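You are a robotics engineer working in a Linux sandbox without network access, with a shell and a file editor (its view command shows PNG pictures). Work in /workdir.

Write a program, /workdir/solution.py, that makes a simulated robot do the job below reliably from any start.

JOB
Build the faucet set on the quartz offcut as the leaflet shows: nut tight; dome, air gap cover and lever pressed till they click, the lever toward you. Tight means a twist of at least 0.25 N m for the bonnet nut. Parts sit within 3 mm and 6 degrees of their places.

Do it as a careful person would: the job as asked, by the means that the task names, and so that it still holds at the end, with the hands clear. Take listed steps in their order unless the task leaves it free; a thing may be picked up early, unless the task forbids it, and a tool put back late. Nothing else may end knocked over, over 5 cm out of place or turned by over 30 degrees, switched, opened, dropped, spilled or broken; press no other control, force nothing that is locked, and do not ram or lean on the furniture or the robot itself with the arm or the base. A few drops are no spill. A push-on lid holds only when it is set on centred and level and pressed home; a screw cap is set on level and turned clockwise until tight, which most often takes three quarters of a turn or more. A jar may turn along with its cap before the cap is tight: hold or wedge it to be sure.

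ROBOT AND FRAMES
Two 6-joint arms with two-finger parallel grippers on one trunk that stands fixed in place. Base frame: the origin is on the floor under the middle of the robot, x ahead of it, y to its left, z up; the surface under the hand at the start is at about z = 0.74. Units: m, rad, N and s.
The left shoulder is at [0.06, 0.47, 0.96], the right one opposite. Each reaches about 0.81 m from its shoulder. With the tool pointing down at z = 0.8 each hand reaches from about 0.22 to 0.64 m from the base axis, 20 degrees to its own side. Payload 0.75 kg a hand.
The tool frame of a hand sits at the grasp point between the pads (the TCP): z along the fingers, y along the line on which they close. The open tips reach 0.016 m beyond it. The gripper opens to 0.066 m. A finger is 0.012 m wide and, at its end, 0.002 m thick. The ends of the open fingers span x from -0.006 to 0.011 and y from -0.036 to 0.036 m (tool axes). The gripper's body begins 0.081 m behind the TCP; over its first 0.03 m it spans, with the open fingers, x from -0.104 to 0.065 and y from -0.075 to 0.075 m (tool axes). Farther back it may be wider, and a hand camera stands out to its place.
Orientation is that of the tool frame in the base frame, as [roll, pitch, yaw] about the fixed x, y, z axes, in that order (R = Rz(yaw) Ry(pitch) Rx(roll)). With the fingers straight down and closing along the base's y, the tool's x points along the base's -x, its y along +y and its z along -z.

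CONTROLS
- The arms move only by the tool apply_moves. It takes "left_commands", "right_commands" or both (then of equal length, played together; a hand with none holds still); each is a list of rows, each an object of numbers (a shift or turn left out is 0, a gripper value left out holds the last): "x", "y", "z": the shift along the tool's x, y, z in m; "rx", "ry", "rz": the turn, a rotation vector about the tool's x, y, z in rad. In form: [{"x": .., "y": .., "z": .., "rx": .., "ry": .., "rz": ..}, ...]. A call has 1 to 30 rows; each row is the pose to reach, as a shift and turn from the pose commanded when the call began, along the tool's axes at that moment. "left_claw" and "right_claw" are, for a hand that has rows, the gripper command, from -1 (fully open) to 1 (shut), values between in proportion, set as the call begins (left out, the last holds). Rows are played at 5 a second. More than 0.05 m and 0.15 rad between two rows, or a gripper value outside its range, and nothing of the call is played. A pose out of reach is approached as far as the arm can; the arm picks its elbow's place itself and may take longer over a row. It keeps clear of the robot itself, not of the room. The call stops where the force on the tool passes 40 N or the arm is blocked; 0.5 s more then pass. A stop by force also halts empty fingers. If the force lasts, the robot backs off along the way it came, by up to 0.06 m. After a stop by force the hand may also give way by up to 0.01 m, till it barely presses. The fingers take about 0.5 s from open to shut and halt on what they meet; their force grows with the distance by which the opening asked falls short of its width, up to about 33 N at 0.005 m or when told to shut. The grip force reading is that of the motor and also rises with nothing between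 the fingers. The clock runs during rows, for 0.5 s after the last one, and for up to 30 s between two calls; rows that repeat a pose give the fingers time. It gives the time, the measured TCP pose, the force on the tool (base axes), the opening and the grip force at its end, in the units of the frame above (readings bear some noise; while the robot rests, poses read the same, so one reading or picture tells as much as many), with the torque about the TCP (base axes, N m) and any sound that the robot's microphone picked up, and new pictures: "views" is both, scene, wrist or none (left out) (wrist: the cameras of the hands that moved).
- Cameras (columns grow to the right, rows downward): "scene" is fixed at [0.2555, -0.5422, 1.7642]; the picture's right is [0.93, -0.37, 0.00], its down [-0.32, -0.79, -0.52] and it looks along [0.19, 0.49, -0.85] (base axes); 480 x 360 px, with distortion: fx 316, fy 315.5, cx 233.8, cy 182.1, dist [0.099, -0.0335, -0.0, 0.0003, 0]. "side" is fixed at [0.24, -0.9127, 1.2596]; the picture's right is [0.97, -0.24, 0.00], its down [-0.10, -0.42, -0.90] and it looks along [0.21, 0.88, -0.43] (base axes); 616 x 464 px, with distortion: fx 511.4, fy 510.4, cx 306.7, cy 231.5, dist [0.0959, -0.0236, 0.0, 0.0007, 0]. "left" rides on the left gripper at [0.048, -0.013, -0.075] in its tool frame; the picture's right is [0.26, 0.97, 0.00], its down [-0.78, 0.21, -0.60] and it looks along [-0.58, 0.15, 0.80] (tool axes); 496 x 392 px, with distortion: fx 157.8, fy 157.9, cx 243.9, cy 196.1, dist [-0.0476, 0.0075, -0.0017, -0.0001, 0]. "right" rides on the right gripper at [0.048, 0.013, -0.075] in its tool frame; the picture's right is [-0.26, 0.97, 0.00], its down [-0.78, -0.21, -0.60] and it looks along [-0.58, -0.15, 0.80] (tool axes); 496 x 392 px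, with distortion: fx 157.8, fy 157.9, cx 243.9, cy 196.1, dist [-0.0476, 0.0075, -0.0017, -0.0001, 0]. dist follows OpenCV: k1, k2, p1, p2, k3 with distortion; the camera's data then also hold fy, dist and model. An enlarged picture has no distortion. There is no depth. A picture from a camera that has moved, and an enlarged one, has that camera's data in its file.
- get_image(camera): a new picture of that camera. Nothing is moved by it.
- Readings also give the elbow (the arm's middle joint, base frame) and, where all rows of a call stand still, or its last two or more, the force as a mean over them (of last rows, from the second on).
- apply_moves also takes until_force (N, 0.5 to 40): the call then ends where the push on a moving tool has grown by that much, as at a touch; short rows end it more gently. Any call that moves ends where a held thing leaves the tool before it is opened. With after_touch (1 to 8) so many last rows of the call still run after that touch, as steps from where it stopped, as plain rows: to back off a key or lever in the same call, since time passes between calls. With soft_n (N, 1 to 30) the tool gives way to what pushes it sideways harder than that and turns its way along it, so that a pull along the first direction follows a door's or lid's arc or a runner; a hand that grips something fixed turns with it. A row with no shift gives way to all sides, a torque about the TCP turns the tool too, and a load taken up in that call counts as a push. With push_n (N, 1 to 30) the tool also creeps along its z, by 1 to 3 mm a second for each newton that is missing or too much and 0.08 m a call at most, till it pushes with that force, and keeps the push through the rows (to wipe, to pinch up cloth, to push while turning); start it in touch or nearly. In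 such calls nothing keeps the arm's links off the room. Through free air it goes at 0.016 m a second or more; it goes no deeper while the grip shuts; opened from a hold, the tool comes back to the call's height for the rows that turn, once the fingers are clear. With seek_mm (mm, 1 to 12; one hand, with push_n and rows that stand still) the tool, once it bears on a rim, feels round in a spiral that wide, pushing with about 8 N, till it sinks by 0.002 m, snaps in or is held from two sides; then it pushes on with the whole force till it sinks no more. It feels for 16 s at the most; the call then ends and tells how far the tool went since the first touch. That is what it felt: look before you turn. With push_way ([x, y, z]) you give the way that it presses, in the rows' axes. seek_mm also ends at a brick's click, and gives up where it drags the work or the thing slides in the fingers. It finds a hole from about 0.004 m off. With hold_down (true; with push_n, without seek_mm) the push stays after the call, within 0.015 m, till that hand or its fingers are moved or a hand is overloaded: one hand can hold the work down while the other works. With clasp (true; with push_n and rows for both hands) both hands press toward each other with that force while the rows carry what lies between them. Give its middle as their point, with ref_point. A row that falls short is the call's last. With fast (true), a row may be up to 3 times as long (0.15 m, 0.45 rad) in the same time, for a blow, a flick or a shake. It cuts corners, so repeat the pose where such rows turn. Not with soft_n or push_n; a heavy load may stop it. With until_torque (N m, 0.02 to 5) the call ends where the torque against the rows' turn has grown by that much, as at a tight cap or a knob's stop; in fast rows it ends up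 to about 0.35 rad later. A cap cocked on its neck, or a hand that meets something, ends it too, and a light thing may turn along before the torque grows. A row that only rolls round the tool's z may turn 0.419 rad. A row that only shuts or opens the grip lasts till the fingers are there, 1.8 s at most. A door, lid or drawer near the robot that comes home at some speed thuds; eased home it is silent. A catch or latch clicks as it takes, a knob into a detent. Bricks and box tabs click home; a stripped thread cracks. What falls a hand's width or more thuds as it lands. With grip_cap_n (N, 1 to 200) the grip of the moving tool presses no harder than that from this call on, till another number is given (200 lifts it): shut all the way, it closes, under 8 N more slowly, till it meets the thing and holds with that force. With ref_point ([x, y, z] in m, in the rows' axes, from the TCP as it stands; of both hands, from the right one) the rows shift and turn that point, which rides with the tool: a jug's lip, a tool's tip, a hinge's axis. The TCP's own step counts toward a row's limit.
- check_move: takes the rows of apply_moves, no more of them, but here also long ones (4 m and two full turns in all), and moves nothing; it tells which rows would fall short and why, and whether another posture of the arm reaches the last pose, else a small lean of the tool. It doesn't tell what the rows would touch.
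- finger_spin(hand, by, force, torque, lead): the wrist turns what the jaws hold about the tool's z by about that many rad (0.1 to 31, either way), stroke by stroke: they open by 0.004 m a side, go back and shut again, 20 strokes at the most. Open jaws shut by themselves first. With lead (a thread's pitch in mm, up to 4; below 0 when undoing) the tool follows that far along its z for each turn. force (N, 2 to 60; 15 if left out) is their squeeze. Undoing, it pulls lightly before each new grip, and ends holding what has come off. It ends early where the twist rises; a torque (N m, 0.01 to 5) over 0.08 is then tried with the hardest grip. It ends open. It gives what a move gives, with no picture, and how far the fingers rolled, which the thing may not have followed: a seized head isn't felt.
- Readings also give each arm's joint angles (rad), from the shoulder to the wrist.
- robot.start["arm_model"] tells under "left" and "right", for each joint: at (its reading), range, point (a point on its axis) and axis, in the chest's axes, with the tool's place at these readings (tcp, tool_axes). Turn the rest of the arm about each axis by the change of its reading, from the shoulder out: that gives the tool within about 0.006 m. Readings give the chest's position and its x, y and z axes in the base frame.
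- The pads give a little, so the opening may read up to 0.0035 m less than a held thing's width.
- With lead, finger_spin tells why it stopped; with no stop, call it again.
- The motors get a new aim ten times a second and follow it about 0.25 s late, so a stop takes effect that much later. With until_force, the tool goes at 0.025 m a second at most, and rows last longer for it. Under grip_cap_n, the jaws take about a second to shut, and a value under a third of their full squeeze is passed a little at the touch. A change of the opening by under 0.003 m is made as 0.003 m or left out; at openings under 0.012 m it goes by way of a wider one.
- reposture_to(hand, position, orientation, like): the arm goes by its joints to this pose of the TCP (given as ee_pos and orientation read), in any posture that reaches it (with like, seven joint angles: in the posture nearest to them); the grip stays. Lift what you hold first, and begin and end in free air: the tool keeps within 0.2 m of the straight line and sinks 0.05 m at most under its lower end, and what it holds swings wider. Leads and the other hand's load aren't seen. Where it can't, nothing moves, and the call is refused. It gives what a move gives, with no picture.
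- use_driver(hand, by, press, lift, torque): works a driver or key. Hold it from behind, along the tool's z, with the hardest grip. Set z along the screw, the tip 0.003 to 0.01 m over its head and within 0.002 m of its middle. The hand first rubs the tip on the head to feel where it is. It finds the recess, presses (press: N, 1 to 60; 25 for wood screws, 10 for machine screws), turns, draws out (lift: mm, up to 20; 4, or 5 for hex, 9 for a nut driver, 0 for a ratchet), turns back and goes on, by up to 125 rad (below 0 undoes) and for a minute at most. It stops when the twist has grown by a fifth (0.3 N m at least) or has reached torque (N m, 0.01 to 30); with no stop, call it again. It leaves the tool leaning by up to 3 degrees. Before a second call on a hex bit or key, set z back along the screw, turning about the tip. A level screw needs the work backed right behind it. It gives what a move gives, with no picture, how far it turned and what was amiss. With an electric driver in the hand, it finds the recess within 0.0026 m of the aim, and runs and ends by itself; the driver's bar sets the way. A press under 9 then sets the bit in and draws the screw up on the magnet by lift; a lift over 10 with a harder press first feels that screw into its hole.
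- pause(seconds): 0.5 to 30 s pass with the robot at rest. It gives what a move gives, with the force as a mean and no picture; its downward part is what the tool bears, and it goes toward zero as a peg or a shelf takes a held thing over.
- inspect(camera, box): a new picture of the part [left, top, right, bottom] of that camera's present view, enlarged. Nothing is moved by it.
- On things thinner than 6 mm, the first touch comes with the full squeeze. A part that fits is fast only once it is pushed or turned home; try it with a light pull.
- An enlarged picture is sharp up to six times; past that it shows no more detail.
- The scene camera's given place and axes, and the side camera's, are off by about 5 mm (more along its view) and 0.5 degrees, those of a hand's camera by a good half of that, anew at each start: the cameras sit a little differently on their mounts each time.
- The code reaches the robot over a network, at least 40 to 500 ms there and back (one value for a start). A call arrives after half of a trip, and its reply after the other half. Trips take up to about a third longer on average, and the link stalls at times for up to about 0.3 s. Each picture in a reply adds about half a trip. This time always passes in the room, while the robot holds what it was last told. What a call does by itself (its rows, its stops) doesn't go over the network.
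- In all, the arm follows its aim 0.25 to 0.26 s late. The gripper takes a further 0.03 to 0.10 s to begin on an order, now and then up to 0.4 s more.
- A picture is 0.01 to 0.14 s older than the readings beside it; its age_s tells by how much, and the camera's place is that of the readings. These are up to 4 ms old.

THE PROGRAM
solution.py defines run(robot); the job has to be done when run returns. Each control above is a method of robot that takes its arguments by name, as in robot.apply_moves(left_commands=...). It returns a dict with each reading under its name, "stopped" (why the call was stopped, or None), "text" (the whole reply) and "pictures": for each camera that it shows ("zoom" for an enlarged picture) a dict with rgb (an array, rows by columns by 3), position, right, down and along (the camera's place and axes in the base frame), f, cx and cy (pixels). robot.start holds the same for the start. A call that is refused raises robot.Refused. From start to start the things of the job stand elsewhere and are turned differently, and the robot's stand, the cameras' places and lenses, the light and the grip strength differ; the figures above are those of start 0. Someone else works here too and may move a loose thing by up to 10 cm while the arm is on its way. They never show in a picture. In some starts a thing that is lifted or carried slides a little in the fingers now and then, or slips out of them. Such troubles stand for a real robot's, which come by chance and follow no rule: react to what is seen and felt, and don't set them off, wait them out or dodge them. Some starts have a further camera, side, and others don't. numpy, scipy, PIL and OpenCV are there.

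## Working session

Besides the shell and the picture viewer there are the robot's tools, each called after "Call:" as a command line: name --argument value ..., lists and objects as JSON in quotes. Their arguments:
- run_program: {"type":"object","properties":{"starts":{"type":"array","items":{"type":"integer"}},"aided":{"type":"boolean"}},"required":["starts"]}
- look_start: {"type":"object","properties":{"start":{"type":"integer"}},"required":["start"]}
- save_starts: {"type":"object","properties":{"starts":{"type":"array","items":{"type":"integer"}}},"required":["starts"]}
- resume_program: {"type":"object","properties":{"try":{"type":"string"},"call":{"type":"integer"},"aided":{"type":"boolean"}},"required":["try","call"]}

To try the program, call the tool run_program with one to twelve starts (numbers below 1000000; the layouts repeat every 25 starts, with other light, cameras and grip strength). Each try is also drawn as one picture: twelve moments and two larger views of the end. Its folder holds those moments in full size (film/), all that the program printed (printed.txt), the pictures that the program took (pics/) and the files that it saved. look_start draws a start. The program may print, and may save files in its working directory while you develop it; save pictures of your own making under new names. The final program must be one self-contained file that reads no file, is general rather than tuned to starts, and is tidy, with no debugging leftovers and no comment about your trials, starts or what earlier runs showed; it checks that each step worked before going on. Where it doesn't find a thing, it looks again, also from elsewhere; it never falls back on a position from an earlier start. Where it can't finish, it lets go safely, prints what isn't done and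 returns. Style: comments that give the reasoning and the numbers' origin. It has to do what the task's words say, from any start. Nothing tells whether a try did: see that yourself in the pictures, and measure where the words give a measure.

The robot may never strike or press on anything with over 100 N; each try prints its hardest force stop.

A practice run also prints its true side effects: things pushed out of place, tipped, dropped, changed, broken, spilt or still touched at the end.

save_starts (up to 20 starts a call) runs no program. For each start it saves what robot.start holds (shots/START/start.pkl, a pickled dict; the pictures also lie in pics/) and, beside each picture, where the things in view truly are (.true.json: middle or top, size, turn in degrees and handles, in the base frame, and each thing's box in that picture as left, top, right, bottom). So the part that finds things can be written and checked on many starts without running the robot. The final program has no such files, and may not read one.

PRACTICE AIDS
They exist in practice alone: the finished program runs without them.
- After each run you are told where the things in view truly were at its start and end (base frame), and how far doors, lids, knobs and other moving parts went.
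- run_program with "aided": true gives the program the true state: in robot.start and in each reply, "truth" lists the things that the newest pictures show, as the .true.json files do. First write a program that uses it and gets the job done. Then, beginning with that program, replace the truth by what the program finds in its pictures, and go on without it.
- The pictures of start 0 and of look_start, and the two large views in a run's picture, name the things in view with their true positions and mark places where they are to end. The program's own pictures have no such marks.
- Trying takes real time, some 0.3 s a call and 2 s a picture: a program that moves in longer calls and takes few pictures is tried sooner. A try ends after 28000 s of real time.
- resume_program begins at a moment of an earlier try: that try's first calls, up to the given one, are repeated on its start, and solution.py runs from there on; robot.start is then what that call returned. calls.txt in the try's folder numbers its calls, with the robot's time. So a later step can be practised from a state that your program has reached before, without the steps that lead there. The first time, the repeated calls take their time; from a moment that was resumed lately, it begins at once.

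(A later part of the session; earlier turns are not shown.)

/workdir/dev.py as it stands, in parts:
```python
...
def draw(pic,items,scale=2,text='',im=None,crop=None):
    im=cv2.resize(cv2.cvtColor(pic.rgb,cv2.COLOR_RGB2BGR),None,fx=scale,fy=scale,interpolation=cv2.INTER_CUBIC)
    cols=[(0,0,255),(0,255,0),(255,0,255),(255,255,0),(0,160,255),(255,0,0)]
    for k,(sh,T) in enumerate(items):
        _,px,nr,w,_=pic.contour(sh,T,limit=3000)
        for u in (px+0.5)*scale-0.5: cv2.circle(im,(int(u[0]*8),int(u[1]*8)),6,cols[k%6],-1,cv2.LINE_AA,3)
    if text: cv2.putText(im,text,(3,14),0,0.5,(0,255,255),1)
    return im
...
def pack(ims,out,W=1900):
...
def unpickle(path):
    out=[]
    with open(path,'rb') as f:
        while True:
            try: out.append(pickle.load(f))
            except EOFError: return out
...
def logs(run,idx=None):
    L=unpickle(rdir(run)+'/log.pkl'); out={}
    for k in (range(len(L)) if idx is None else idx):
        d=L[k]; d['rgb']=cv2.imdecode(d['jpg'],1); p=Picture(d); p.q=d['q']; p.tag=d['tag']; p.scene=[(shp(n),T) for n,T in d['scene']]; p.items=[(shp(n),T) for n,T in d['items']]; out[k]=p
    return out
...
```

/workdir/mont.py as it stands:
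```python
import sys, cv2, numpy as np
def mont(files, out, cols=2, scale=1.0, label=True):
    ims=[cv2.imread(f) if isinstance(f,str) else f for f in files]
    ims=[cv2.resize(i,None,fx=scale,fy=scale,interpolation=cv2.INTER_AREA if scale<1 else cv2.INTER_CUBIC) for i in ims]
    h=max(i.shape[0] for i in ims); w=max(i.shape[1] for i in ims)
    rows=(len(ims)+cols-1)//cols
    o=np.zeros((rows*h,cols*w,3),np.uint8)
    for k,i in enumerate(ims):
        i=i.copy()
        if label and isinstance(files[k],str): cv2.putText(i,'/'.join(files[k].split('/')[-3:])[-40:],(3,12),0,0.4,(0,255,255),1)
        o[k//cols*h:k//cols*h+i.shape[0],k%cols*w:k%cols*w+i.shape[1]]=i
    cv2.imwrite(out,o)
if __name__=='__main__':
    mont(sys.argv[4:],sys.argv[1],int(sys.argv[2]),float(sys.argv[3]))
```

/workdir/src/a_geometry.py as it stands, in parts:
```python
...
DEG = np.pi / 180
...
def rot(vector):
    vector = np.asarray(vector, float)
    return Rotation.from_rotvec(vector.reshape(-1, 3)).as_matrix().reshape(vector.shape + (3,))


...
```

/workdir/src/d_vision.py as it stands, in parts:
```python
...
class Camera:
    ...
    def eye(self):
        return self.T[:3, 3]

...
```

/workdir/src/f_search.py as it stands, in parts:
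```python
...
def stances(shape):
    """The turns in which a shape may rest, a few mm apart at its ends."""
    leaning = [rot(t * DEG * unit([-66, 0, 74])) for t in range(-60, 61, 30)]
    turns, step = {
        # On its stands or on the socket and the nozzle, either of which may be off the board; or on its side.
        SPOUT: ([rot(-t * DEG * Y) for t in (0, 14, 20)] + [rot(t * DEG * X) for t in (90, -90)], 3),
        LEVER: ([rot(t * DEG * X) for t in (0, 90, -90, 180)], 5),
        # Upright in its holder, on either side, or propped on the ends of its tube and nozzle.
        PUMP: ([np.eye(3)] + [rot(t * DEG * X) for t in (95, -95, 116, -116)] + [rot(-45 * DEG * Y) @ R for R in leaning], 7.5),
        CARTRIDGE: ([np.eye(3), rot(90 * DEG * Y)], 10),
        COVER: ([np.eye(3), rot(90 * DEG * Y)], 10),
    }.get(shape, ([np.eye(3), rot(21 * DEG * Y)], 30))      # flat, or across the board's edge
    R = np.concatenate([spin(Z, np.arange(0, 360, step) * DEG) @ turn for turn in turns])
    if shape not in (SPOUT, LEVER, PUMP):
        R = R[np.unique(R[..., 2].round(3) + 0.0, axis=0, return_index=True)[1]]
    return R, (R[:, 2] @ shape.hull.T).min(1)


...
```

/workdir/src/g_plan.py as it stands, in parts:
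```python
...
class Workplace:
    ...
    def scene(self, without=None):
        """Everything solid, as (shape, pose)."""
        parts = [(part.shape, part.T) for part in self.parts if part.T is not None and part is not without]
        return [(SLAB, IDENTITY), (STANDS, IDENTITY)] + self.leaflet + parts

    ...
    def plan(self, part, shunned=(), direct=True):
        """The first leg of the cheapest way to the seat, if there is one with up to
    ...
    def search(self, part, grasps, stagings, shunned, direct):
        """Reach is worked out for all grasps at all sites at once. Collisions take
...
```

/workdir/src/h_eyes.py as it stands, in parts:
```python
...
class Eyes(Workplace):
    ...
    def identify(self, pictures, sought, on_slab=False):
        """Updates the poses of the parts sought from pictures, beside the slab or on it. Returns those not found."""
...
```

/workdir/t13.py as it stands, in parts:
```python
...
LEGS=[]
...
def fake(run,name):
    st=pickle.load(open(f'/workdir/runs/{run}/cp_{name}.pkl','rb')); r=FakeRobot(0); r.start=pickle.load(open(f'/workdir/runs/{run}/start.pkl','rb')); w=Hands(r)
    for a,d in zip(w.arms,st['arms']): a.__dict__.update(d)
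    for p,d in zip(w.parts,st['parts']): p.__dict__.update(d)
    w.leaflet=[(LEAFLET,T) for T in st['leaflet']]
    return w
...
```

```bash
cd /workdir; cat dev.py t13.py; cat x/r12.py; grep -l "held thing left" runs/0[12]*/notes.txt | wc -l; ls -d runs/02[1579]_* | wc -l; grep -c "TROUBLE.*held thing left" runs/02[1579]_*/notes.txt | grep -v ":0"
```

```text
import glob,pickle,sys,time,json
for _f in sorted(glob.glob('/workdir/src/*.py')):
    exec(compile(open(_f).read(),_f,'exec'))
from mont import mont
SHAPES = {id(v): k for k, v in list(globals().items()) if isinstance(v, Shape)}
VERB=[0]
def note(tag,picture=None,items=(),**v):
    if VERB[0]: print(tag,v)
np.set_printoptions(precision=3,suppress=True,linewidth=200)
def draw(pic,items,scale=2,text='',im=None,crop=None):
    im=cv2.resize(cv2.cvtColor(pic.rgb,cv2.COLOR_RGB2BGR),None,fx=scale,fy=scale,interpolation=cv2.INTER_CUBIC)
    cols=[(0,0,255),(0,255,0),(255,0,255),(255,255,0),(0,160,255),(255,0,0)]
    for k,(sh,T) in enumerate(items):
        _,px,nr,w,_=pic.contour(sh,T,limit=3000)
        for u in (px+0.5)*scale-0.5: cv2.circle(im,(int(u[0]*8),int(u[1]*8)),6,cols[k%6],-1,cv2.LINE_AA,3)
    if text: cv2.putText(im,text,(3,14),0,0.5,(0,255,255),1)
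    return im
def load(run):
    L=pickle.load(open(f'/workdir/runs/{run}/log.pkl','rb')); out=[]
    for d in L:
        p=Picture(d); p.d=d; out.append(p)
    return out
def grid(pic,O,U,V,ur,vr,ppm=8,text=''):
    """picture resampled on the plane O+uU+vV (mm), with a grid"""
    u=np.arange(ur[0],ur[1],1/ppm); v=np.arange(vr[1],vr[0],-1/ppm)
    P=O+MM*(u[None,:,None]*U+v[:,None,None]*V)
    im=cv2.remap(cv2.cvtColor(pic.rgb,cv2.COLOR_RGB2BGR),pic.project(P).astype(np.float32),None,cv2.INTER_CUBIC); o=im.copy()
    for a in range(int(np.ceil(ur[0]/5))*5,int(ur[1]),5):
        x=int(round((a-ur[0])*ppm)); cv2.line(o,(x,0),(x,im.shape[0]),(0,0,255) if a%10==0 else (255,128,0),1)
    for a in range(int(np.ceil(vr[0]/5))*5,int(vr[1]),5):
        y=int(round((vr[1]-a)*ppm)); cv2.line(o,(0,y),(im.shape[1],y),(0,0,255) if a%10==0 else (255,128,0),1)
    im=cv2.addWeighted(im,0.7,o,0.3,0)
    for a in range(int(np.ceil(ur[0]/10))*10,int(ur[1]),10): cv2.putText(im,str(a),(int((a-ur[0])*ppm)+1,im.shape[0]-3),0,0.35,(0,255,255),1)
    for a in range(int(np.ceil(vr[0]/10))*10,int(vr[1]),10): cv2.putText(im,str(a),(1,int((vr[1]-a)*ppm)-1),0,0.35,(0,255,255),1)
    cv2.putText(im,text,(30,12),0,0.45,(0,255,255),1)
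    return im
from scipy.spatial import cKDTree
def coarse(pic,sh,T,reach=30,step=2):
    """shift across the view that puts the contour on edges"""
    _,px,nr,w,_=pic.contour(sh,T,limit=150)
    g=np.mgrid[-reach:reach+1:step,-reach:reach+1:step].reshape(2,-1).T
    dx=cv2.GaussianBlur(pic.dx,(0,0),1.5); dy=cv2.GaussianBlur(pic.dy,(0,0),1.5)
    at=px[None]+g[:,None]; a=sample(dx,at); b=sample(dy,at)
    nx,ny=nr[None,:,0,None],nr[None,:,1,None]
    ac=norm(a*nx+b*ny); al=norm(b*nx-a*ny)
    s=((ac-al)/(ac+al+0.015)*pic.inside(at))@w
    d=g[s.argmax()]; c=apply(T,sh.middle); z=(c-pic.eye)@pic.T[:3,2]
    return moved(T,pic.T[:3,:2]@d*z/pic.f)
def shapefit(build,P,free,obs,widths=(4,3,2,1.5,1.2),sig=1.0):
    """obs: list of [pic,T,prior,T0]"""
    P=dict(P)
    for width in widths:
        sh=build(P); pert=[]
        for k in free:
            Q=dict(P); Q[k]+=0.002; s2=build(Q)
            i=cKDTree(np.c_[s2.edges[:,:3],1e-3*(s2.edges[:,6:9]+s2.edges[:,9:12])]).query(np.c_[sh.edges[:,:3],1e-3*(sh.edges[:,6:9]+sh.edges[:,9:12])])[1]
            d=(s2.edges[i,:3]-sh.edges[:,:3])/0.002; d[norm(d)>0.01]=0; pert.append(d)
        n=len(obs); m=len(free); rowsJ=[];W=[];O=[];S=[]
        H0=np.zeros((6*n+m,)*2); g0=np.zeros(6*n+m)
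        for a,(pic,T,prior,T0) in enumerate(obs):
            pts,px,nr,w,rows=pic.contour(sh,T,limit=1000)
            J=np.zeros((len(pts),6*n+m)); Jp=pic.motion(pts,nr,T[:3,3]); J[:,6*a:6*a+6]=Jp
            for b,d in enumerate(pert): J[:,6*n+b]=np.sum(Jp[:,:3]*(d[rows]@T[:3,:3].T),1)
            o,s=pic.edges_across(px,nr,int(2.5*width)+2); rowsJ.append(J);W.append(w*min(1,150/w.sum()));O.append(o);S.append(s)
            H0[6*a:6*a+6,6*a:6*a+6]=prior; g0[6*a:6*a+6]=prior@difference(T,T0)
        H0[6*n:,6*n:]=np.eye(m)/sig**2
        J,W,O,S=map(np.concatenate,(rowsJ,W,O,S)); st=np.zeros(6*n+m)
        for w in np.linspace(width,max(1,0.6*width),6):
            pull=S**2*np.exp(-0.5*((O-(J@st)[:,None])/w)**2); tot=pull.sum(1); tr=W*tot/(tot+0.12)/(0.5*w)**2
            H=H0+J.T@(tr[:,None]*J); st=np.linalg.solve(H,J.T@(tr*(pull*O).sum(1)/(tot+1e-9))-g0)
        for a,o in enumerate(obs): o[1]=moved(o[1],st[6*a:6*a+3],st[6*a+3:6*a+6])
        for b,k in enumerate(free): P[k]+=st[6*n+b]
    sd=np.sqrt(np.diag(np.linalg.inv(H))[6*n:])
    print(' '.join(f'{k}={P[k]:.2f}({s:.2f})' for k,s in zip(free,sd)))
    return P
def hough(obs,at,rr,zr,ppm=8,text='',occl=None):
    r=np.arange(rr[0],rr[1],1/ppm*2)+1e-3; z=np.arange(zr[1],zr[0],-1/ppm*2); acc=np.zeros((len(z),len(r)))
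    t=np.arange(48)*2*np.pi/48; c=np.c_[np.cos(t),np.sin(t),0*t]; tg=np.c_[-np.sin(t),np.cos(t),0*t]
    for o in obs:
        pic,T=o[:2]
        P=(np.array(at)+r[None,:,None,None]*c+z[:,None,None,None]*Z)*MM
        u=pic.project(apply(T,P)); d=unit(pic.project(apply(T,P+1e-4*tg))-u)
        a=sample(pic.dx,u); b=sample(pic.dy,u); nx,ny=d[...,1,None],-d[...,0,None]
        ac=norm(a*nx+b*ny); al=norm(b*nx-a*ny); s=np.maximum(ac-2*al,0)/(ac+0.04)*pic.inside(u)
        acc+=s.mean(-1)*min(1,pic.f/norm(apply(T,np.array(at)*MM)-pic.eye)/3000)
    from scipy.ndimage import maximum_filter
    pk=np.argwhere((acc==maximum_filter(acc,5))&(acc>0.45*acc.max())); pk=sorted(pk,key=lambda i:-acc[tuple(i)])[:14]
    print(text,' '.join(f'({r[j]:.1f},{z[i]:.1f}:{acc[i,j]/acc.max():.2f})' for i,j in pk))
    im=cv2.resize((acc/acc.max()*255).astype(np.uint8),None,fx=2,fy=2); im=cv2.applyColorMap(im,cv2.COLORMAP_INFERNO)
    for a in range(int(np.ceil(rr[0]/5))*5,int(rr[1]),5): cv2.putText(im,'|'+str(a),(int((a-rr[0])*ppm)-1,im.shape[0]-3),0,0.35,(0,255,0),1)
    for a in range(int(np.ceil(zr[0]/5))*5,int(zr[1]),5): cv2.putText(im,'_'+str(a),(1,int((zr[1]-a)*ppm)-1),0,0.35,(0,255,0),1)
    return im
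def side_grid(pic,T,at,ur,vr,ppm=8,text='',axis=Z):
    """plane through the axis, facing the camera; v is true height for points in that plane"""
    O=apply(T,np.array(at)*MM); V=T[:3,:3]@axis; U=unit(np.cross(V,pic.eye-O))
    return grid(pic,O,U,V,ur,vr,ppm,text+f' el={90-angle_between(V,pic.eye-O)/DEG:.0f}')
def readT(p):
    r=p.d['read']; cam=p.d['cam']; return pose(r[cam+'_ee_pos'],Rotation.from_euler('xyz',r[cam+'_orientation']).as_matrix())
def pack(ims,out,W=1900):
    rows=[[]]
    for i in ims:
        if sum(j.shape[1]+4 for j in rows[-1])+i.shape[1]>W: rows.append([])
        rows[-1].append(i)
    H=sum(max(i.shape[0] for i in r)+4 for r in rows); o=np.zeros((H,max(sum(j.shape[1]+4 for j in r) for r in rows),3),np.uint8); y=0
    for r in rows:
        x=0
        for i in r: o[y:y+i.shape[0],x:x+i.shape[1]]=i; x+=i.shape[1]+4
        y+=max(i.shape[0] for i in r)+4
    cv2.imwrite(out,o)
class FakeRobot:
    def __init__(s,n): s.start=pickle.load(open(f'/workdir/shots/{n}/start.pkl','rb'))
def things(n):
    T={}
    for f in glob.glob(f'/workdir/shots/{n}/pics/*.true.json'):
        for t in json.load(open(f))['things']: T[(t['name'],tuple(t['centre']))]=t
    return list(T.values())
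def truthpose(part,t,S):
    """pose in the slab frame of an upright part from a truth entry"""
    R=spin(Z,(t['yaw']+90)*DEG); c=np.array(t['centre'])-S
    return pose(c-R@part.shape.middle,R)
NAMES={'base ring':'base ring','lower bearing ring':'bearing ring','upper bearing ring':'bearing ring','spout':'swivel spout','cartridge':'faucet cartridge','nut':'bonnet nut','dome':'dome cover','lever':'faucet lever','air gap cover':'air gap cover','soap pump':'soap pump'}
def unpickle(path):
    out=[]
    with open(path,'rb') as f:
        while True:
            try: out.append(pickle.load(f))
            except EOFError: return out
def shp(n): return globals()[n] if isinstance(n,str) else fingers(n[1])
def rdir(run): return sorted(glob.glob(f'/workdir/runs/{run}*'))[0]
def logs(run,idx=None):
    L=unpickle(rdir(run)+'/log.pkl'); out={}
    for k in (range(len(L)) if idx is None else idx):
        d=L[k]; d['rgb']=cv2.imdecode(d['jpg'],1); p=Picture(d); p.q=d['q']; p.tag=d['tag']; p.scene=[(shp(n),T) for n,T in d['scene']]; p.items=[(shp(n),T) for n,T in d['items']]; out[k]=p
    return out
def slab_of(n):
    th=things(n%25); return np.array([t for t in th if t['name']=='quartz offcut'][0]['centre'])-[0,0,.0095]
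RUNS=sorted(r.split('/')[-1] for r in glob.glob('/workdir/runs/014_*'))
def runstart(run): return int(run.split('start')[-1])
def truths(run):
    st=pickle.load(open(rdir(run)+'/cp_survey.pkl','rb'))['start']; th=st['truth']; S=slab_of(runstart(run)); out={}
    for name,tn in NAMES.items():
        c=sorted([t for t in th if t['name']==tn],key=lambda t:t['centre'][1]); t=dict(c[-1 if name.startswith('upper') else 0]); t['c']=np.array(t['centre'])-S; out[name]=t
    return out
from dev import *
import dev
LEGS=[]
def note(tag,picture=None,items=(),**v):
    if 'plan' in tag: LEGS.append(v['legs'])
dev.note=note
def fake(run,name):
    st=pickle.load(open(f'/workdir/runs/{run}/cp_{name}.pkl','rb')); r=FakeRobot(0); r.start=pickle.load(open(f'/workdir/runs/{run}/start.pkl','rb')); w=Hands(r)
    for a,d in zip(w.arms,st['arms']): a.__dict__.update(d)
    for p,d in zip(w.parts,st['parts']): p.__dict__.update(d)
    w.leaflet=[(LEAFLET,T) for T in st['leaflet']]
    return w
if __name__=='__main__':
    w=fake('019_start163','done7'); p=w.parts[8]
    print('middle',p.middle*1000,'axis',p.T[:3,2],'leaf',w.leaflet[0][1][:3,3], 'shoulder',w.arms[1].base[:3,3]*1000)
    arm=w.arms[1]; cloud=w.cloud(p)
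    R = pointing(*(g.ravel() for g in np.meshgrid(YAWS, np.arange(20,80,4)*DEG, np.arange(-90, 91, 15) * DEG)))
    for hold in p.bands+[band((0,0,10),Z,22.5),band((0,0,20),Z,22.5)]:
      askew=np.abs(R[:, :, 1] @ p.T[:3, :3] @ hold.axis)
      for pad in PAD,PINCH:
        tools=pose(apply(p.T,hold.centre)-R@pad,R)[askew<0.38]
        q=arm.joints(tools); hr=w.headroom(arm,tools,0.057)
        ok=np.flatnonzero((q[:,2]>0.5)&(hr>-0.7*MM)&(q[:,1]<1.25))
        print('band',hold.centre*1000,pad*1000,len(ok))
        for k in ok[np.argsort(q[ok,1])][:4]: print('    ',q[k].round(2),'tilt',round(np.arccos(-tools[k,2,2])/DEG),'hr',round(hr[k]*1000,1),'room',round(w.room(arm,tools[k],cloud,0.057,0.01)*1000,1),awkwardness(q[k]),awkwardness(arm.joints(raised(tools[k],0.03))))
    print(len(w.makeshifts(p)), w.plan(p), LEGS)
def run(robot):
    w = restore(Hands, robot, "025_start236", "ready"); replay_aims(w, "025_start236", 68)
    for a in w.arms: a.aim_known = True
    def tr(name):
        S = truth(w, "quartz")
        return [((c - S[0][0] + [0, 0, 9.5]).round(1), y, t) for c, y, t in truth(w, name)] if S else truth(w, name)
    for k, name, spot in (6, "dome", (-25, -48)), (0, "base ring", (28, 48)), (1, "bearing ring", (-30, -50)), (8, "gap cover", (-28, -52)), (5, "nut", (-25, -50)), (7, "lever", (20, -50)):
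        part = w.parts[k]
        try:
            w.locate(part); leg = w.plan(part); w.pick(leg.arm, part, leg.grasp); w.sight_held(); arm = leg.arm
            sites = np.array([pose(np.r_[spot, 88] * MM, spin(Z, y) @ (arm.tool() @ w.hold)[:3, :3]) for y in YAWS])
            q = arm.joints(sites @ inverse(w.hold)); w.travel(arm, q[awkwardness(q).argmin()])
            arm.set_grip(WIDEST, 3, may_stop=True); arm.set_grip(0, 4, may_stop=True)
            w.recover()
            note("DROPPED " + part.name, guess=None if part.T is None else part.middle * 1000)
            w.locate(part)
            note("LOCATED " + part.name, at=part.middle * 1000, tilt=np.arccos(part.T[2, 2]) / DEG, true=tr(name))
            if k < 2:
                w.mount(part)
            elif floor(part.middle) == 0:
                leg = w.plan(part, direct=False); w.pick(leg.arm, part, leg.grasp); w.sight_held(); w.put(leg.site)
            note("DONE " + part.name)
        except Exception as e:
            import traceback
            note("FAILED " + part.name, what=traceback.format_exc()[-400:], true=tr(name)); w.recover()
            if w.held: w.lay_aside()
    w.withdraw()
21
44
runs/021_start205/notes.txt:1
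runs/021_start207/notes.txt:3
runs/021_start214/notes.txt:2
runs/021_start215/notes.txt:2
runs/021_start217/notes.txt:2
runs/021_start221/notes.txt:1
runs/021_start222/notes.txt:2
runs/021_start223/notes.txt:1
runs/025_start227/notes.txt:1
runs/025_start233/notes.txt:1
runs/025_start236/notes.txt:1
runs/027_start251/notes.txt:1
runs/029_start289/notes.txt:1
runs/029_start292/notes.txt:2
```

```bash
cd /workdir; python - <<'E'
import re,glob,collections,numpy as np
D=collections.defaultdict(list)
for f in sorted(glob.glob('runs/02[579]_*/notes.txt')):
    last=''
    for l in open(f):
        m=re.search(r'sight ([a-z ]+) ev',l)
        if m: last=m.group(1)
        m=re.search(r'gripped width=([\d.]+) wanted=([\d.]+) force=([\d.]+)',l)
        if m and float(m.group(3))>25: D[(last,m.group(2))].append(float(m.group(1))-float(m.group(2)))
for k,v in sorted(D.items()): print(k,len(v),np.percentile(v,[0,5,25,50,75,100]).round(1), sorted(np.round(v,1).tolist())[:5])
E
awk -F'[][]' '$2>=150 && $2<=182' runs/029_start275/notes.txt | cut -c1-170;  awk -F'[][]' '$2>=197 && $2<=260' runs/029_start280/notes.txt | cut -c1-170 | grep -v identify
```

```text
('air gap cover', '45.00') 60 [-2.6 -2.5 -2.2 -1.6 -1.3 -0.8] [-2.6, -2.5, -2.5, -2.5, -2.5]
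('base ring', '58.00') 35 [-3.1 -3.  -2.9 -2.8 -1.2 -1. ] [-3.1, -3.0, -3.0, -3.0, -3.0]
('cartridge', '24.90') 36 [-1.5 -1.4 -1.3 -1.2 -1.1 -1. ] [-1.5, -1.5, -1.4, -1.4, -1.4]
('cartridge', '34.70') 13 [-1.5 -1.5 -1.4 -1.2 -1.1 -0.9] [-1.5, -1.5, -1.4, -1.4, -1.3]
('dome', '52.40') 31 [-3.3 -3.1 -2.9 -2.4 -1.9 -1.6] [-3.3, -3.2, -3.1, -3.1, -3.1]
('lever', '16.20') 2 [-10.   -9.4  -7.   -4.1  -1.1   1.8] [-10.0, 1.8]
('lever', '39.00') 48 [-3.4 -3.2 -2.1 -2.  -1.6 -0.6] [-3.4, -3.3, -3.2, -3.1, -2.8]
('lower bearing ring', '54.00') 43 [-11.4  -3.5  -3.2  -3.   -1.6  -1.5] [-11.4, -9.8, -3.5, -3.5, -3.4]
('nut', '52.70') 73 [-2.  -1.9 -1.5 -0.9 -0.5 -0.2] [-2.0, -2.0, -1.9, -1.9, -1.9]
('soap pump', '25.80') 48 [-3.2 -1.4 -1.3 -1.2 -1.1 -0.4] [-3.2, -1.5, -1.4, -1.4, -1.4]
('spout', '20.00') 11 [0.2 0.2 0.3 0.3 0.4 0.6] [0.2, 0.2, 0.3, 0.3, 0.3]
('spout', '54.00') 42 [-4.  -3.9 -1.4 -0.9 -0.8 -0.7] [-4.0, -4.0, -4.0, -2.3, -1.9]
('upper bearing ring', '54.00') 35 [-4.4 -3.4 -3.2 -2.6 -1.6 -1.5] [-4.4, -3.5, -3.4, -3.3, -3.3]
[151]    found shape=SPOUT like=1.22 ev=22.50 next=[] T=[ 125.   373.9  -36.2   20.  -141.1]
[151] #58 identify missing=[]
[151] #59 identify missing=[]
[151]    plan legs=[(left  47 44 [0.00 0.00] -119 1.10 2.50)]
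[151]    plan legs=[(left  47 44 [0.00 0.00] -119 1.10 2.50)]
[154] #60 sight spout ev=12.94 like=1.27 off=[-0.2 -0.7  0.3  2.9 -0.8 10.1]
[156] #61 sight spout ev=12.42 like=1.25 off=[-0.5  0.3 -0.4 11.4  6.4 -1.4]
[158] at grasp off=[-0.6 -0.2  0.2  3.9 -0.   3.3]
[159] gripped width=52.10 wanted=54.00 force=32.80
[161] #62 held spout ev=13.10 off=[  1.8  -1.5  -1.1   7.3 -86.5  -2.9] w=51.80
[161]    plan legs=[(left  46 39 [0.00 0.00] -135 0.00 3.30)]
[161]    plan legs=[(left  46 39 [0.00 0.00] -135 0.00 3.30)]
[163] #63 held spout ev=13.15 off=[ 0.2  0.  -0.2  2.  -2.3 -0.1] w=51.80
[163] #64 seat spout ev=11.66 slab=[ 0.2  0.6 -0.8 -1.2 -2.1  3.2]
[167] settled off=[ 0.5  0.5 -2.   4.4  3.   0.6]
[168] down z=76.00 off=[-0.3  0.8 -1.3 -0.4  5.4  2.6] F=[ 15.7 -14.1  -0.9]
[169] down z=72.00 off=[ 0.3  1.4 -5.9  9.6  4.6  2.5] F=[-2.4  3.6  0.1]
[170] down z=68.00 off=[ 0.5  1.5 -2.9  4.4  7.6  3.4] F=[11.  -9.2 -1.3]
[171] #65 held spout ev=12.76 off=[ -0.6  -1.3   2.1  20.2 -96.4 -17.6] w=50.70
[171] #66 seat spout ev=10.96 slab=[ 0.1  0.6 -0.6  0.5 -1.2  5.1]
[172] down z=56.76 off=[ 1.3  0.7  4.9 -4.2 -4.2  5.9] F=[ 13.7 -13.1  -0.1]
[173] #67 held spout ev=12.93 off=[  0.6  -1.4   1.3  22.7 -70.5 -21.2] w=50.40
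[173] #68 seat spout ev=11.38 slab=[-0.2 -0.1 -0.7  1.2 -1.8  2.4]
[179] wiggled stalls=1 before=59.79 after=56.21
[180] down z=45.52 off=[ 0.9  0.2  9.6 -8.9 -0.3  6.6] F=[10.9 -9.9  2.7]
[181] TROUBLE what=the spout isn't properly between the fingers
[197] gripped width=50.00 wanted=54.00 force=33.20
[197] TROUBLE what=the spout isn't properly between the fingers
[204]    found shape=SPOUT like=1.24 ev=21.91 next=[0.85 0.83] T=[ 81.4 324.1 -31.7  16.3 -55.7]
[204]    plan legs=[(left  63 58 [0.00 0.00] -119 1.80 3.00)]
[204]    plan legs=[(left  63 58 [0.00 0.00] -119 1.80 3.00)]
[207] #75 sight spout ev=14.79 like=1.21 off=[-0.8  1.4  0.8 -3.3 13.  -3.7]
[209] #76 sight spout ev=13.49 like=1.18 off=[-0.  -0.3  0.2 -5.3  3.7  0.4]
[212] at grasp off=[ 0.5 -0.2  0.5 -7.  -2.3  3.2]
[213] gripped width=53.10 wanted=54.00 force=33.10
[215] #77 held spout ev=10.40 off=[ -0.3  -1.2   0.7   8.1 -42.5   0.5] w=53.10
[215]    plan legs=[(left  60 55 [0.00 0.00] -119 0.00 2.80)]
[215]    plan legs=[(left  60 55 [0.00 0.00] -119 0.00 2.80)]
[217] #78 held spout ev=9.64 off=[ 0.6  0.   0.2 -7.9 21.8  2.5] w=53.10
[217] #79 seat spout ev=10.89 slab=[ 0.5 -0.1  0.2 -2.  -2.1 -2.2]
[222] settled off=[ 0.1  0.4 -2.7 -1.5  3.8  4.3]
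[223] down z=76.00 off=[-1.2  1.8 -2.8 -6.1  9.   3.6] F=[-2.2  2.7  1.5]
[224] down z=72.00 off=[-0.7  2.4 -6.4 -0.8 13.4 13.5] F=[-6.7  9.3  1. ]
[225] down z=68.00 off=[ 0.2  0.3 -3.4  9.7  0.3 -2.1] F=[-4.6  7.3  1. ]
[226] #80 held spout ev=8.81 off=[-0.4 -0.4  0.3  4.9 -6.3 -7.8] w=53.30
[226] #81 seat spout ev=12.10 slab=[-0.4 -0.2  0.4 -0.6 -1.5  0.4]
[227] down z=56.76 off=[-0.3  1.6 -3.8 -5.1 12.8  4.9] F=[-0.5  2.6  0.4]
[228] down z=45.52 off=[ 0.2  1.7 -1.2 -3.9  8.1  4.1] F=[ 0.2 -1.1  3.2]
[229] down z=34.28 off=[ 0.8  1.3  1.6 -6.2  2.6  4.1] F=[ 1.5 -0.8  4.8]
[230] down z=23.04 off=[ 0.8  0.9  0.5 -6.1 -0.9  3.3] F=[ 3.6 -2.2  4.2]
[231] down z=11.80 off=[ 1.1  0.8  1.7 -5.4  0.3  3.5] F=[-1.2  2.1  6.4]
[232] press N=5.00 z=66.16 F=[ 2.8 -3.9  1.6] w=53.10
[233] press N=10.00 z=66.04 F=[ 2.8 -4.2  4.8] w=53.10
[234] press N=15.00 z=65.54 F=[ 4.4 -3.9 11.5] w=53.30
[239] #82 seat spout ev=15.63 slab=[ 1.1 -0.1  0.1 -0.4  0.2  0.4]
[241] #83 seat spout ev=12.97 slab=[ 0.3  0.3 -0.  -1.8 -2.6  5.9]
[241] #84 mounted spout ev=11.84 like=1.08 T=[   0.    -1.4   14.3   -1.2   -1.5 -119.8]
[241] #85 mounted spout ev=11.84 like=1.08 T=[   0.    -1.4   14.3   -1.2   -1.5 -119.8]
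[241] swivel arm=right turn=94.89
[245] #86 sight spout ev=10.08 like=1.16 off=[-2.7  2.6 -0.1 28.  36.9 -8.1]
[247] #87 sight spout ev=8.27 like=1.07 off=[  2.7  -1.5  -0.2 -20.2 -39.9   6. ]
[249] at grasp off=[ 0.2 -0.1  0.6  3.9 -0.1 -2.5]
[250] gripped width=53.50 wanted=54.00 force=9.30
```

```bash
cd /workdir; cat > t48.py <<'E'
import re,glob,pickle,numpy as np
from dev import unpickle
for f in sorted(glob.glob('runs/0[12]*/notes.txt')):
    L=open(f).read().split('\n'); last=''; grip=0
    if not any('held thing left' in l for l in L): continue
    try: C={c[0]:c for c in unpickle(f.replace('notes.txt','calls.pkl'))}
    except Exception: continue
    for i,l in enumerate(L):
        m=re.search(r'sight ([a-z ]+) ev',l)
        if m: last=m.group(1)
        if 'gripped' in l: grip=int(l[1:l.index(']')])
        if '->' in l and 'held thing left' in l:
            n=int(l[1:l.index(']')]); side='left' if 'left hand' in l else 'right'
            if n not in C or grip not in C: continue
            r=C[n][3]; g=C[grip][3]
            found=next((x for x in L[i:] if 'found shape' in x),'')
            print(f.split('/')[1],last,'calls since grip',n-grip,'t %.1f'%(r['clock']-g['clock']),'moved',(np.array(r[side+'_ee_pos'])-g[side+'_ee_pos']).round(3),'w',r[side+'_width'],re.search(r'row \d+',l).group(0),'|',found[found.find('shape'):][:20],found[found.find('T='):])
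E
timeout 600 python t48.py
```

```text
015_start125  calls since grip 3 t 4.6 moved [0.027 0.005 0.139] w 0.0 row 4 | shape=NUT like=1.63  T=[-120.5 -277.   -41.3    0.6    9.5]
015_start126  calls since grip 3 t 5.9 moved [ 0.013 -0.014  0.006] w 0.0163 row 2 |  
015_start134  calls since grip 1 t 2.9 moved [-0.001  0.001  0.048] w 0.0 row 9 | shape=SPOUT like=1.2 T=[100.  355.8 -34.2  19.2 165.1]
015_start141  calls since grip 3 t 5.0 moved [0.005 0.012 0.164] w 0.0 row 4 | shape=SPOUT like=1.1 T=[-186.5   81.4  -49.9   89.7  -85.4]
020_start181 nut calls since grip 3 t 6.1 moved [ 0.007 -0.013  0.152] w 0.0 row 4 | shape=NUT like=1.49  T=[-104.  -146.6  -42.2    3.5 -104.9]
020_start182 lever calls since grip 4 t 12.3 moved [-0.238 -0.05   0.028] w 0.0 row 11 | shape=LEVER like=1.3 T=[ -96.8 -233.6  -45.3   21.5  -98.8]
020_start186 base ring calls since grip 1 t 2.6 moved [-0.    -0.005  0.023] w 0.0 row 6 | shape=BASE_RING like T=[-75.4 213.1 -42.6   5.9  -0.2]
020_start186 base ring calls since grip 3 t 6.8 moved [0.009 0.011 0.161] w 0.0 row 5 | shape=BASE_RING like T=[-65.1 226.7 -42.6  15.9  61.1]
021_start205 spout calls since grip 1 t 3.1 moved [-0.001 -0.001  0.047] w 0.0 row 10 | shape=SPOUT like=1.1 T=[ 81.3 319.2 -30.3  15.8 -54.9]
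021_start207 nut calls since grip 21 t 23.9 moved [ 0.007 -0.01   0.008] w 0.0415 row 2 | shape=COVER like=1.1 T=[  58.7 -404.2  -30.1    0.8  -26.3]
021_start207 nut calls since grip 4 t 5.8 moved [ 0.008 -0.006  0.005] w 0.0372 row 2 | shape=COVER like=1.1 T=[  58.7 -404.2  -30.1    0.8  -26.3]
021_start207 nut calls since grip 20 t 24.2 moved [ 0.014 -0.003  0.022] w 0.0063 row 2 | shape=COVER like=1.1 T=[  58.7 -404.2  -30.1    0.8  -26.3]
021_start207 nut calls since grip 3 t 6.7 moved [ 0.004 -0.001  0.01 ] w 0.0478 row 6 | shape=COVER like=1.1 T=[  58.7 -404.2  -30.1    0.8  -26.3]
021_start207 nut calls since grip 16 t 18.0 moved [ 0.014 -0.004  0.011] w 0.0375 row 2 | shape=COVER like=1.1 T=[  58.7 -404.2  -30.1    0.8  -26.3]
021_start207 nut calls since grip 9 t 10.8 moved [ 0.01  -0.006  0.009] w 0.0377 row 2 | shape=COVER like=1.1 T=[  58.7 -404.2  -30.1    0.8  -26.3]
021_start207 nut calls since grip 4 t 5.3 moved [ 0.008 -0.006  0.008] w 0.0355 row 2 | shape=COVER like=1.1 T=[  58.7 -404.2  -30.1    0.8  -26.3]
021_start207 nut calls since grip 3 t 7.0 moved [ 0.006 -0.003  0.012] w 0.0455 row 6 | shape=COVER like=1.1 T=[  58.7 -404.2  -30.1    0.8  -26.3]
021_start207 nut calls since grip 16 t 18.4 moved [ 0.013 -0.005  0.009] w 0.038 row 2 | shape=COVER like=1.1 T=[  58.7 -404.2  -30.1    0.8  -26.3]
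021_start207 nut calls since grip 3 t 7.6 moved [ 0.005 -0.003  0.008] w 0.0355 row 6 | shape=COVER like=1.1 T=[  58.7 -404.2  -30.1    0.8  -26.3]
021_start207 nut calls since grip 18 t 20.8 moved [ 0.014 -0.005  0.01 ] w 0.038 row 2 | shape=COVER like=1.1 T=[  58.7 -404.2  -30.1    0.8  -26.3]
021_start207 nut calls since grip 1 t 2.4 moved [0.003 0.    0.006] w 0.0222 row 4 | shape=COVER like=1.1 T=[  58.7 -404.2  -30.1    0.8  -26.3]
021_start207 nut calls since grip 4 t 5.6 moved [ 0.009 -0.006  0.008] w 0.0357 row 2 | shape=COVER like=1.1 T=[  58.7 -404.2  -30.1    0.8  -26.3]
021_start207 nut calls since grip 1 t 2.1 moved [0.003 0.001 0.008] w 0.0227 row 4 | shape=COVER like=1.1 T=[  58.7 -404.2  -30.1    0.8  -26.3]
021_start207 nut calls since grip 3 t 4.1 moved [ 0.008 -0.005  0.007] w 0.035 row 2 | shape=COVER like=1.1 T=[  58.7 -404.2  -30.1    0.8  -26.3]
021_start207 nut calls since grip 17 t 20.2 moved [ 0.024 -0.016  0.022] w 0.0 row 2 | shape=COVER like=1.1 T=[  58.7 -404.2  -30.1    0.8  -26.3]
021_start207 nut calls since grip 4 t 5.1 moved [ 0.009 -0.005  0.007] w 0.0335 row 1 | shape=COVER like=1.1 T=[  58.7 -404.2  -30.1    0.8  -26.3]
021_start207 nut calls since grip 15 t 18.0 moved [ 0.024 -0.016  0.022] w 0.0 row 2 | shape=COVER like=1.1 T=[  58.7 -404.2  -30.1    0.8  -26.3]
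021_start207 nut calls since grip 2 t 3.8 moved [ 0.009 -0.005  0.006] w 0.034 row 2 | shape=COVER like=1.1 T=[  58.7 -404.2  -30.1    0.8  -26.3]
021_start207 nut calls since grip 15 t 18.2 moved [ 0.024 -0.014  0.021] w 0.0 row 1 | shape=COVER like=1.1 T=[  58.7 -404.2  -30.1    0.8  -26.3]
021_start214 spout calls since grip 1 t 3.0 moved [-0.001  0.     0.047] w 0.0 row 10 | shape=SPOUT like=1.1 T=[105.1 328.7 -30.2  15.1 -14.6]
021_start214 cartridge calls since grip 3 t 5.7 moved [0.01  0.013 0.14 ] w 0.0 row 4 | shape=CARTRIDGE like T=[ -76.2 -121.2  -36.9   90.4   -5.5]
021_start215 nut calls since grip 3 t 6.7 moved [0.02  0.019 0.146] w 0.0 row 4 | shape=NUT like=1.62  T=[-119.4 -271.3  -42.8    0.7  145.5]
021_start215 nut calls since grip 19 t 24.0 moved [ 0.028 -0.001  0.026] w 0.0 row 2 | shape=DOME like=1.18 T=[ -19.7 -374.5  -47.7    1.9  145.5]
021_start215 nut calls since grip 2 t 4.2 moved [ 0.003 -0.007 -0.002] w 0.0473 row 4 | shape=DOME like=1.18 T=[ -19.7 -374.5  -47.7    1.9  145.5]
021_start217 spout calls since grip 1 t 3.3 moved [0.    0.001 0.05 ] w 0.0 row 10 | shape=SPOUT like=1.1 T=[ 118.4  328.8  -38.1   21.5 -141.5]
021_start217 spout calls since grip 3 t 7.4 moved [ 0.01  -0.     0.164] w 0.0 row 4 | shape=SPOUT like=1.1 T=[ 112.6  311.8  -34.9   19.5 -144.8]
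021_start217 nut calls since grip 15 t 16.1 moved [ 0.01  -0.009  0.008] w 0.0409 row 2 | shape=DOME like=1.20 T=[ -27.7 -404.   -47.7    1.2 -116.4]
021_start217 nut calls since grip 6 t 7.3 moved [ 0.01  -0.005  0.008] w 0.0376 row 2 | shape=DOME like=1.20 T=[ -27.7 -404.   -47.7    1.2 -116.4]
021_start217 nut calls since grip 18 t 20.6 moved [ 0.026 -0.012  0.025] w 0.0 row 2 | shape=DOME like=1.20 T=[ -27.7 -404.   -47.7    1.2 -116.4]
021_start221 cartridge calls since grip 3 t 7.9 moved [-0.019  0.046  0.16 ] w 0.0 row 7 | shape=CARTRIDGE like T=[-101.2  -55.4  -39.3   89.3   -4.8]
021_start222 nut calls since grip 23 t 24.0 moved [ 0.011 -0.005  0.01 ] w 0.0406 row 1 | shape=DOME like=1.14 T=[ -59.  -352.4  -48.2    1.9  -62.4]
021_start222 nut calls since grip 3 t 6.6 moved [0.009 0.001 0.028] w 0.0348 row 6 | shape=DOME like=1.14 T=[ -59.  -352.4  -48.2    1.9  -62.4]
021_start222 nut calls since grip 1 t 2.2 moved [-0.002 -0.003 -0.008] w 0.052 row 6 | shape=DOME like=1.14 T=[ -59.  -352.4  -48.2    1.9  -62.4]
021_start222 nut calls since grip 16 t 17.4 moved [ 0.014 -0.003  0.011] w 0.0387 row 2 | shape=DOME like=1.14 T=[ -59.  -352.4  -48.2    1.9  -62.4]
021_start222 nut calls since grip 2 t 3.5 moved [0.004 0.001 0.009] w 0.0229 row 2 | shape=DOME like=1.14 T=[ -59.  -352.4  -48.2    1.9  -62.4]
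021_start223 spout calls since grip 1 t 2.8 moved [-0.    -0.     0.043] w 0.0 row 7 | shape=SPOUT like=1.1 T=[ 76.1 260.7 -38.   89.5 -33.8]
025_start227 base ring calls since grip 3 t 5.6 moved [ 0.019 -0.009  0.188] w 0.0 row 5 | shape=BASE_RING like T=[-50.  197.9 -42.   14.6  24.7]
025_start233 soap pump calls since grip 1 t 2.0 moved [ 0.001 -0.001  0.03 ] w 0.0 row 6 | shape=PUMP like=1.10 T=[  48.1 -426.2  -39.7  117.3    2.3]
025_start236 lower bearing ring calls since grip 3 t 9.7 moved [ 0.216 -0.12   0.171] w 0.0 row 20 |  
027_start251 spout calls since grip 1 t 2.7 moved [-0.001  0.     0.042] w 0.0 row 8 | shape=SPOUT like=1.0 T=[-230.7  115.8  -55.8   91.7 -105.1]
029_start289 air gap cover calls since grip 1 t 2.8 moved [ 0.001 -0.     0.033] w 0.0 row 6 | shape=COVER like=1.4 T=[  22.2 -414.2  -30.3    1.3    5.8]
029_start292 spout calls since grip 1 t 2.9 moved [-0.001 -0.001  0.032] w 0.0 row 9 | shape=SPOUT like=1.1 T=[ 118.7  332.8  -37.2   21.5 -141.8]
029_start292 upper bearing ring calls since grip 3 t 9.7 moved [ 0.079 -0.343  0.199] w 0.0 row 22 | shape=NUT like=1.43  T=[-163.9 -272.3  -47.2   18.7 -110. ]
```

```bash
cd /workdir; cat src/c_models.py | sed -n 1,200p; cat t47.py | head -40
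```

```text
# ----------------------------------------------------------------------------
# The kit, in mm, as measured in enlarged pictures. A part's frame has its
# origin on the axis at the bottom, z up, and its front (tube, key, handle,
# nozzle) toward -x: the way it stands in the finished set.
# ----------------------------------------------------------------------------

FINE = 1.5 * MM

BASE_RING = Shape(Turned("chrome", [(21.9, 0, 0.7), (29, 0, 0.7), (29, 5), (26.8, 9.8, 1), (21.9, 9.8, 1)], step=FINE))
BEARING_RING = Shape(Turned("white", [(21.9, 0, 1), (27, 0, 1), (27, 3.2, 0.3), (26.2, 4), (22.9, 4, 0.3),
                                      (21.9, 3, 1)], step=FINE))
RINGS = BASE_RING, BEARING_RING
SPOUT = Shape(Turned("chrome", [(22, 0, 0.5), (27, 0, 1), (27, 48, 1), (22, 48, 1)]),
              rod("chrome", 10, (-25, 0, 20.4), (-167, 0, 73)), rod("chrome", 10, (-164, 0, 75), (-180, 0, 64)),
              Turned("chrome", [(0, 44.7), (11, 44.7, 1), (11, 64, 0.5), (0, 64)], at=(-180, 0, 0)))
CARTRIDGE = Shape(Turned("blue", [(0, 0), (15.9, 0, 0.5), (17.35, 1.5), (17.35, 35.3, 0.7), (15.4, 36.6, 0.3),
                                  (12.45, 36.6, 0.7), (12.45, 53.7, 0.7), (10.5, 55.2, 0.3), (0, 55.2)], step=FINE),
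                  block("white", (-4.4, 4.4), (-4.4, 4.4), (55.2, 73), step=FINE),
                  Hull("red", [(x, side * y, z) for x in (-20.5, -17) for side in (1, -1)
                               for y, z in ((0.8, 12), (2.6, 16), (2.6, 24.5))], step=FINE))
NUT = Shape(Turned("brass", [(22, 0, 1), (26.35, 0, 1), (26.35, 24, 1), (13, 24, 1), (13, 20, 0.5), (22, 20)],
                   step=FINE))
DOME = Shape(Turned("chrome", [(22, 0, 1), (26.2, 0, 1), (26.2, 8), (24.1, 11.5), (21, 13.2), (13.2, 14.2, 1),
                               (13.2, 0, 0.3)], step=FINE))
LEVER = Shape(Turned("chrome", [(0, 0), (19.5, 0, 1), (19.5, 19), (16, 24.6, 1), (0, 24.6)]),
              Hull("chrome", [(x, y, z - d) for x, z in ((-17, 21.2), (-97, 34)) for y in (-8.1, 8.1) for d in (0, 6)]))
COVER = Shape(Turned("chrome", [(0, 44), (20.1, 44), (20.1, 0), (22.5, 0, 1), (22.5, 46), (20.1, 52, 1), (0, 52)]),
              Turned("dark", [(0, 43), (19.5, 43), (19.5, 0, 1), (20, 0), (20, 44), (0, 44)]))
PUMP = Shape(Turned("white", [(0, 0), (3.1, 0), (5.6, 2.5), (5.6, 44.5), (0, 44.5)], step=FINE),
             Turned("chrome", [(0, 44.5), (12.9, 44.5, 1), (12.9, 59, 1), (5.1, 59, 0.7), (5.1, 75, 0.7),
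                               (12.9, 75, 1), (12.9, 88), (11.4, 89.5, 1), (0, 89.5)], step=FINE),
             rod("chrome", 3.5, (-12, 0, 84), (-60, 0, 82)), rod("chrome", 3.3, (-59, 0, 83), (-66, 0, 74)))

# The slab with what is fixed to it: the faucet body, the air gap's stub and
# the soap flange. The origin is on the body's axis in the slab's top face.
SIDE, SLAB_X, SLAB_Y = 95, 60, 140
SLAB = Shape(block("quartz", (-SLAB_X, SLAB_X), (-SLAB_Y, SLAB_Y), (-30, 0), step=4 * MM),
             Turned("brass", [(0, 0), (21.1, 0, 1), (21.1, 17.9, 1), (21.1, 20.1, 1), (21.1, 46.9, 1), (21.1, 49.1, 1),
                              (21.1, 74.5), (19.6, 76, 0.7), (19, 76, 0.7), (17.8, 74.8, 0.5), (17.8, 51), (0, 51)]),
             Turned("white", [(0, 0), (24, 0, 1), (24, 3, 0.5), (18.6, 3, 1), (18.6, 39, 0.5), (15.5, 42, 0.3),
                              (0, 42)], at=(0, SIDE, 0)),
             Turned("chrome", [(0, 0), (19.4, 0, 1), (19.4, 14, 1), (8.7, 14, 1), (6, 11.5, 1), (6, 1), (0, 1)],
                    at=(0, -SIDE, 0)))
POSTS = Shape(*SLAB.solids[1:])


def peg(x, y, radius, height):
    return Turned("wood", [(0, -55), (radius, -55, 0.5), (radius, height - 55, 1), (0, height - 55)], (x, y, 0),
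                  step=3 * MM)


# The kit board under the slab, with its stands, in the slab's frame.
BOARD_X, BOARD_Y, BOARD_TOP, TABLE_TOP, TABLE_EDGE = (-150, 170), (-440, 440), -55.5, -67.5, -290
BOARD = Shape(block("wood", BOARD_X, BOARD_Y, (TABLE_TOP, BOARD_TOP), step=8 * MM))
RING_PEGS = np.array([(-75, y, -48) for y in (215, 300, 385)])      # where a ring rests on a peg's shoulder
LEVER_PEG = np.array([120, -215, -50])
STANDS = Shape(peg(70, 215, 20.5, 33), peg(70, 395, 11.5, 44), peg(120, -215, 16, 5), peg(120, -215, 5, 18),
               peg(120, -300, 16, 43), *(peg(x, y, r, h) for x, y, _ in RING_PEGS for r, h in ((24, 7), (20, 11))))
# The A3 leaflet leans back on its easel, somewhere along the back of the board.
LEAFLET = Shape(Hull("white", [(x, y, z) for x, z in ((188, -67), (340, 200), (400, -67)) for y in (-213, 213)],
                     step=8 * MM))


# ----------------------------------------------------------------------------
# The gripper, in mm along the tool's axes, from the task's figures and from
# pictures that one hand took of the other
# ----------------------------------------------------------------------------

WIDEST = 0.066
# Cuts through a finger: z, the span in x, and the span in y beyond half the opening.
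FINGER_CUTS = [(16, (-1.3, 8.4), (0.2, 1.9)), (-20, (-13.6, 16.5), (3.3, 15.6)), (-36, (-24, 20), (4, 22)),
               (-52, (-33, 30), (5, 26)), (-75, (-26, 21), (6, 25))]
PAD = np.array([3.5, 0, 8]) * MM       # the middle of a fingertip's solid end
PINCH = np.array([5, 0, 13]) * MM      # where the tapered fingers bear on a part


@lru_cache(maxsize=64)
def fingers(opening_mm, cuts=len(FINGER_CUTS)):
    return Shape(*(Hull("black", [(x, side * (opening_mm / 2 + y), z) for z, xs, ys in pair for x in xs for y in ys],
                        crease=0, step=(1 if cuts == 2 else 6) * MM)
                   for side in (1, -1) for pair in zip(FINGER_CUTS, FINGER_CUTS[1:cuts])))


TIPS = Shape(*fingers(round(WIDEST / MM), 2).solids)
TIPS.edges = TIPS.edges[TIPS.edges[:, 2] > -17 * MM]        # without the cut where the model ends


@lru_cache(maxsize=2)
def palm(camera_side):
    """The rail, the wrist, the hand camera on its stalk and the bracket opposite."""
    coarse = dict(step=10 * MM)
    return Shape(block("black", (-30, 20), (-75, 75), (-105, -75), **coarse),
                 block("black", (-34, 30), (-35, 35), (-215, -105), **coarse),
                 block("black", (20, 65), (-2 * camera_side, 32 * camera_side), (-96, -68), **coarse),
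                 block("black", (-125, -30), (-26, 26), (-148, -92), **coarse))
from t13 import *
print(type(pickle.load(open('runs/027_start263/start.pkl','rb'))['left_joint angles']))
w=fake('027_start263','done7'); p=w.parts[8]
# re-identify the flipped cases
for idx in (212,213),(226,227),(262,263),(300,301),(340,341):
    L=logs('027_start263',idx); ps=list(L.values())
    for q in ps: q.scene=q.scene[:1]
    p.T=None; w.identify(ps,[p]); print(idx,(p.middle*1000).round(),p.T[:3,2].round(2),p.sure)
    LEGS.clear(); t=time.time(); leg=w.plan(p); print('    ',f'{time.time()-t:.0f}s',[(l[0][0],l[1][:1],l[2],l[3],l[4],float(l[6]),float(l[7])) for l in LEGS[-1]] if leg else None)
```

```bash
cd /workdir; python - <<'E'
p='src/f_search.py'
s=open(p).read()
s=s.replace("""    }.get(shape, ([np.eye(3), rot(21 * DEG * Y)], 30))      # flat, or across the board's edge
""","""    }.get(shape, ([rot(t * DEG * Y) for t in (0, 21, 42, 63, 90)], 20))      # flat, or leaning on something
""")
open(p,'w').write(s)
E
cat > t49.py <<'E'
from t13 import *
import dev
def note(tag,picture=None,items=(),**v):
    if 'found' in tag: print('   ',v)
dev.note=note
w=fake('029_start292','done2'); p=w.parts[3]
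for idx,on in ((138,139,140),1),((141,142,143),1),((141,142),1),((98,99),0),((100,101),0):
    L=logs('029_start292',idx); ps=list(L.values())
    for q in ps: q.scene=q.scene[:1]
    p.T=None; t=time.time(); w.identify(ps,[p],bool(on)); print(idx,time.time()-t,None if p.T is None else ((p.middle*1000).round(1),p.T[:3,2].round(2)))
    if p.T is not None:
        pack([draw(q,[(p.shape,p.T)],1.2) for q in ps],'v/a.png')
        LEGS.clear(); t=time.time(); leg=w.plan(p); print('    ',f'{time.time()-t:.0f}s',LEGS[-1] if leg else None)
E
timeout 500 python t49.py
```

```text
(138, 139, 140) 1.4590978622436523 None
(141, 142, 143) 1.3529016971588135 None
(141, 142) 0.8639569282531738 None
(98, 99) 0.22660541534423828 None
(100, 101) 0.2872498035430908 None
```

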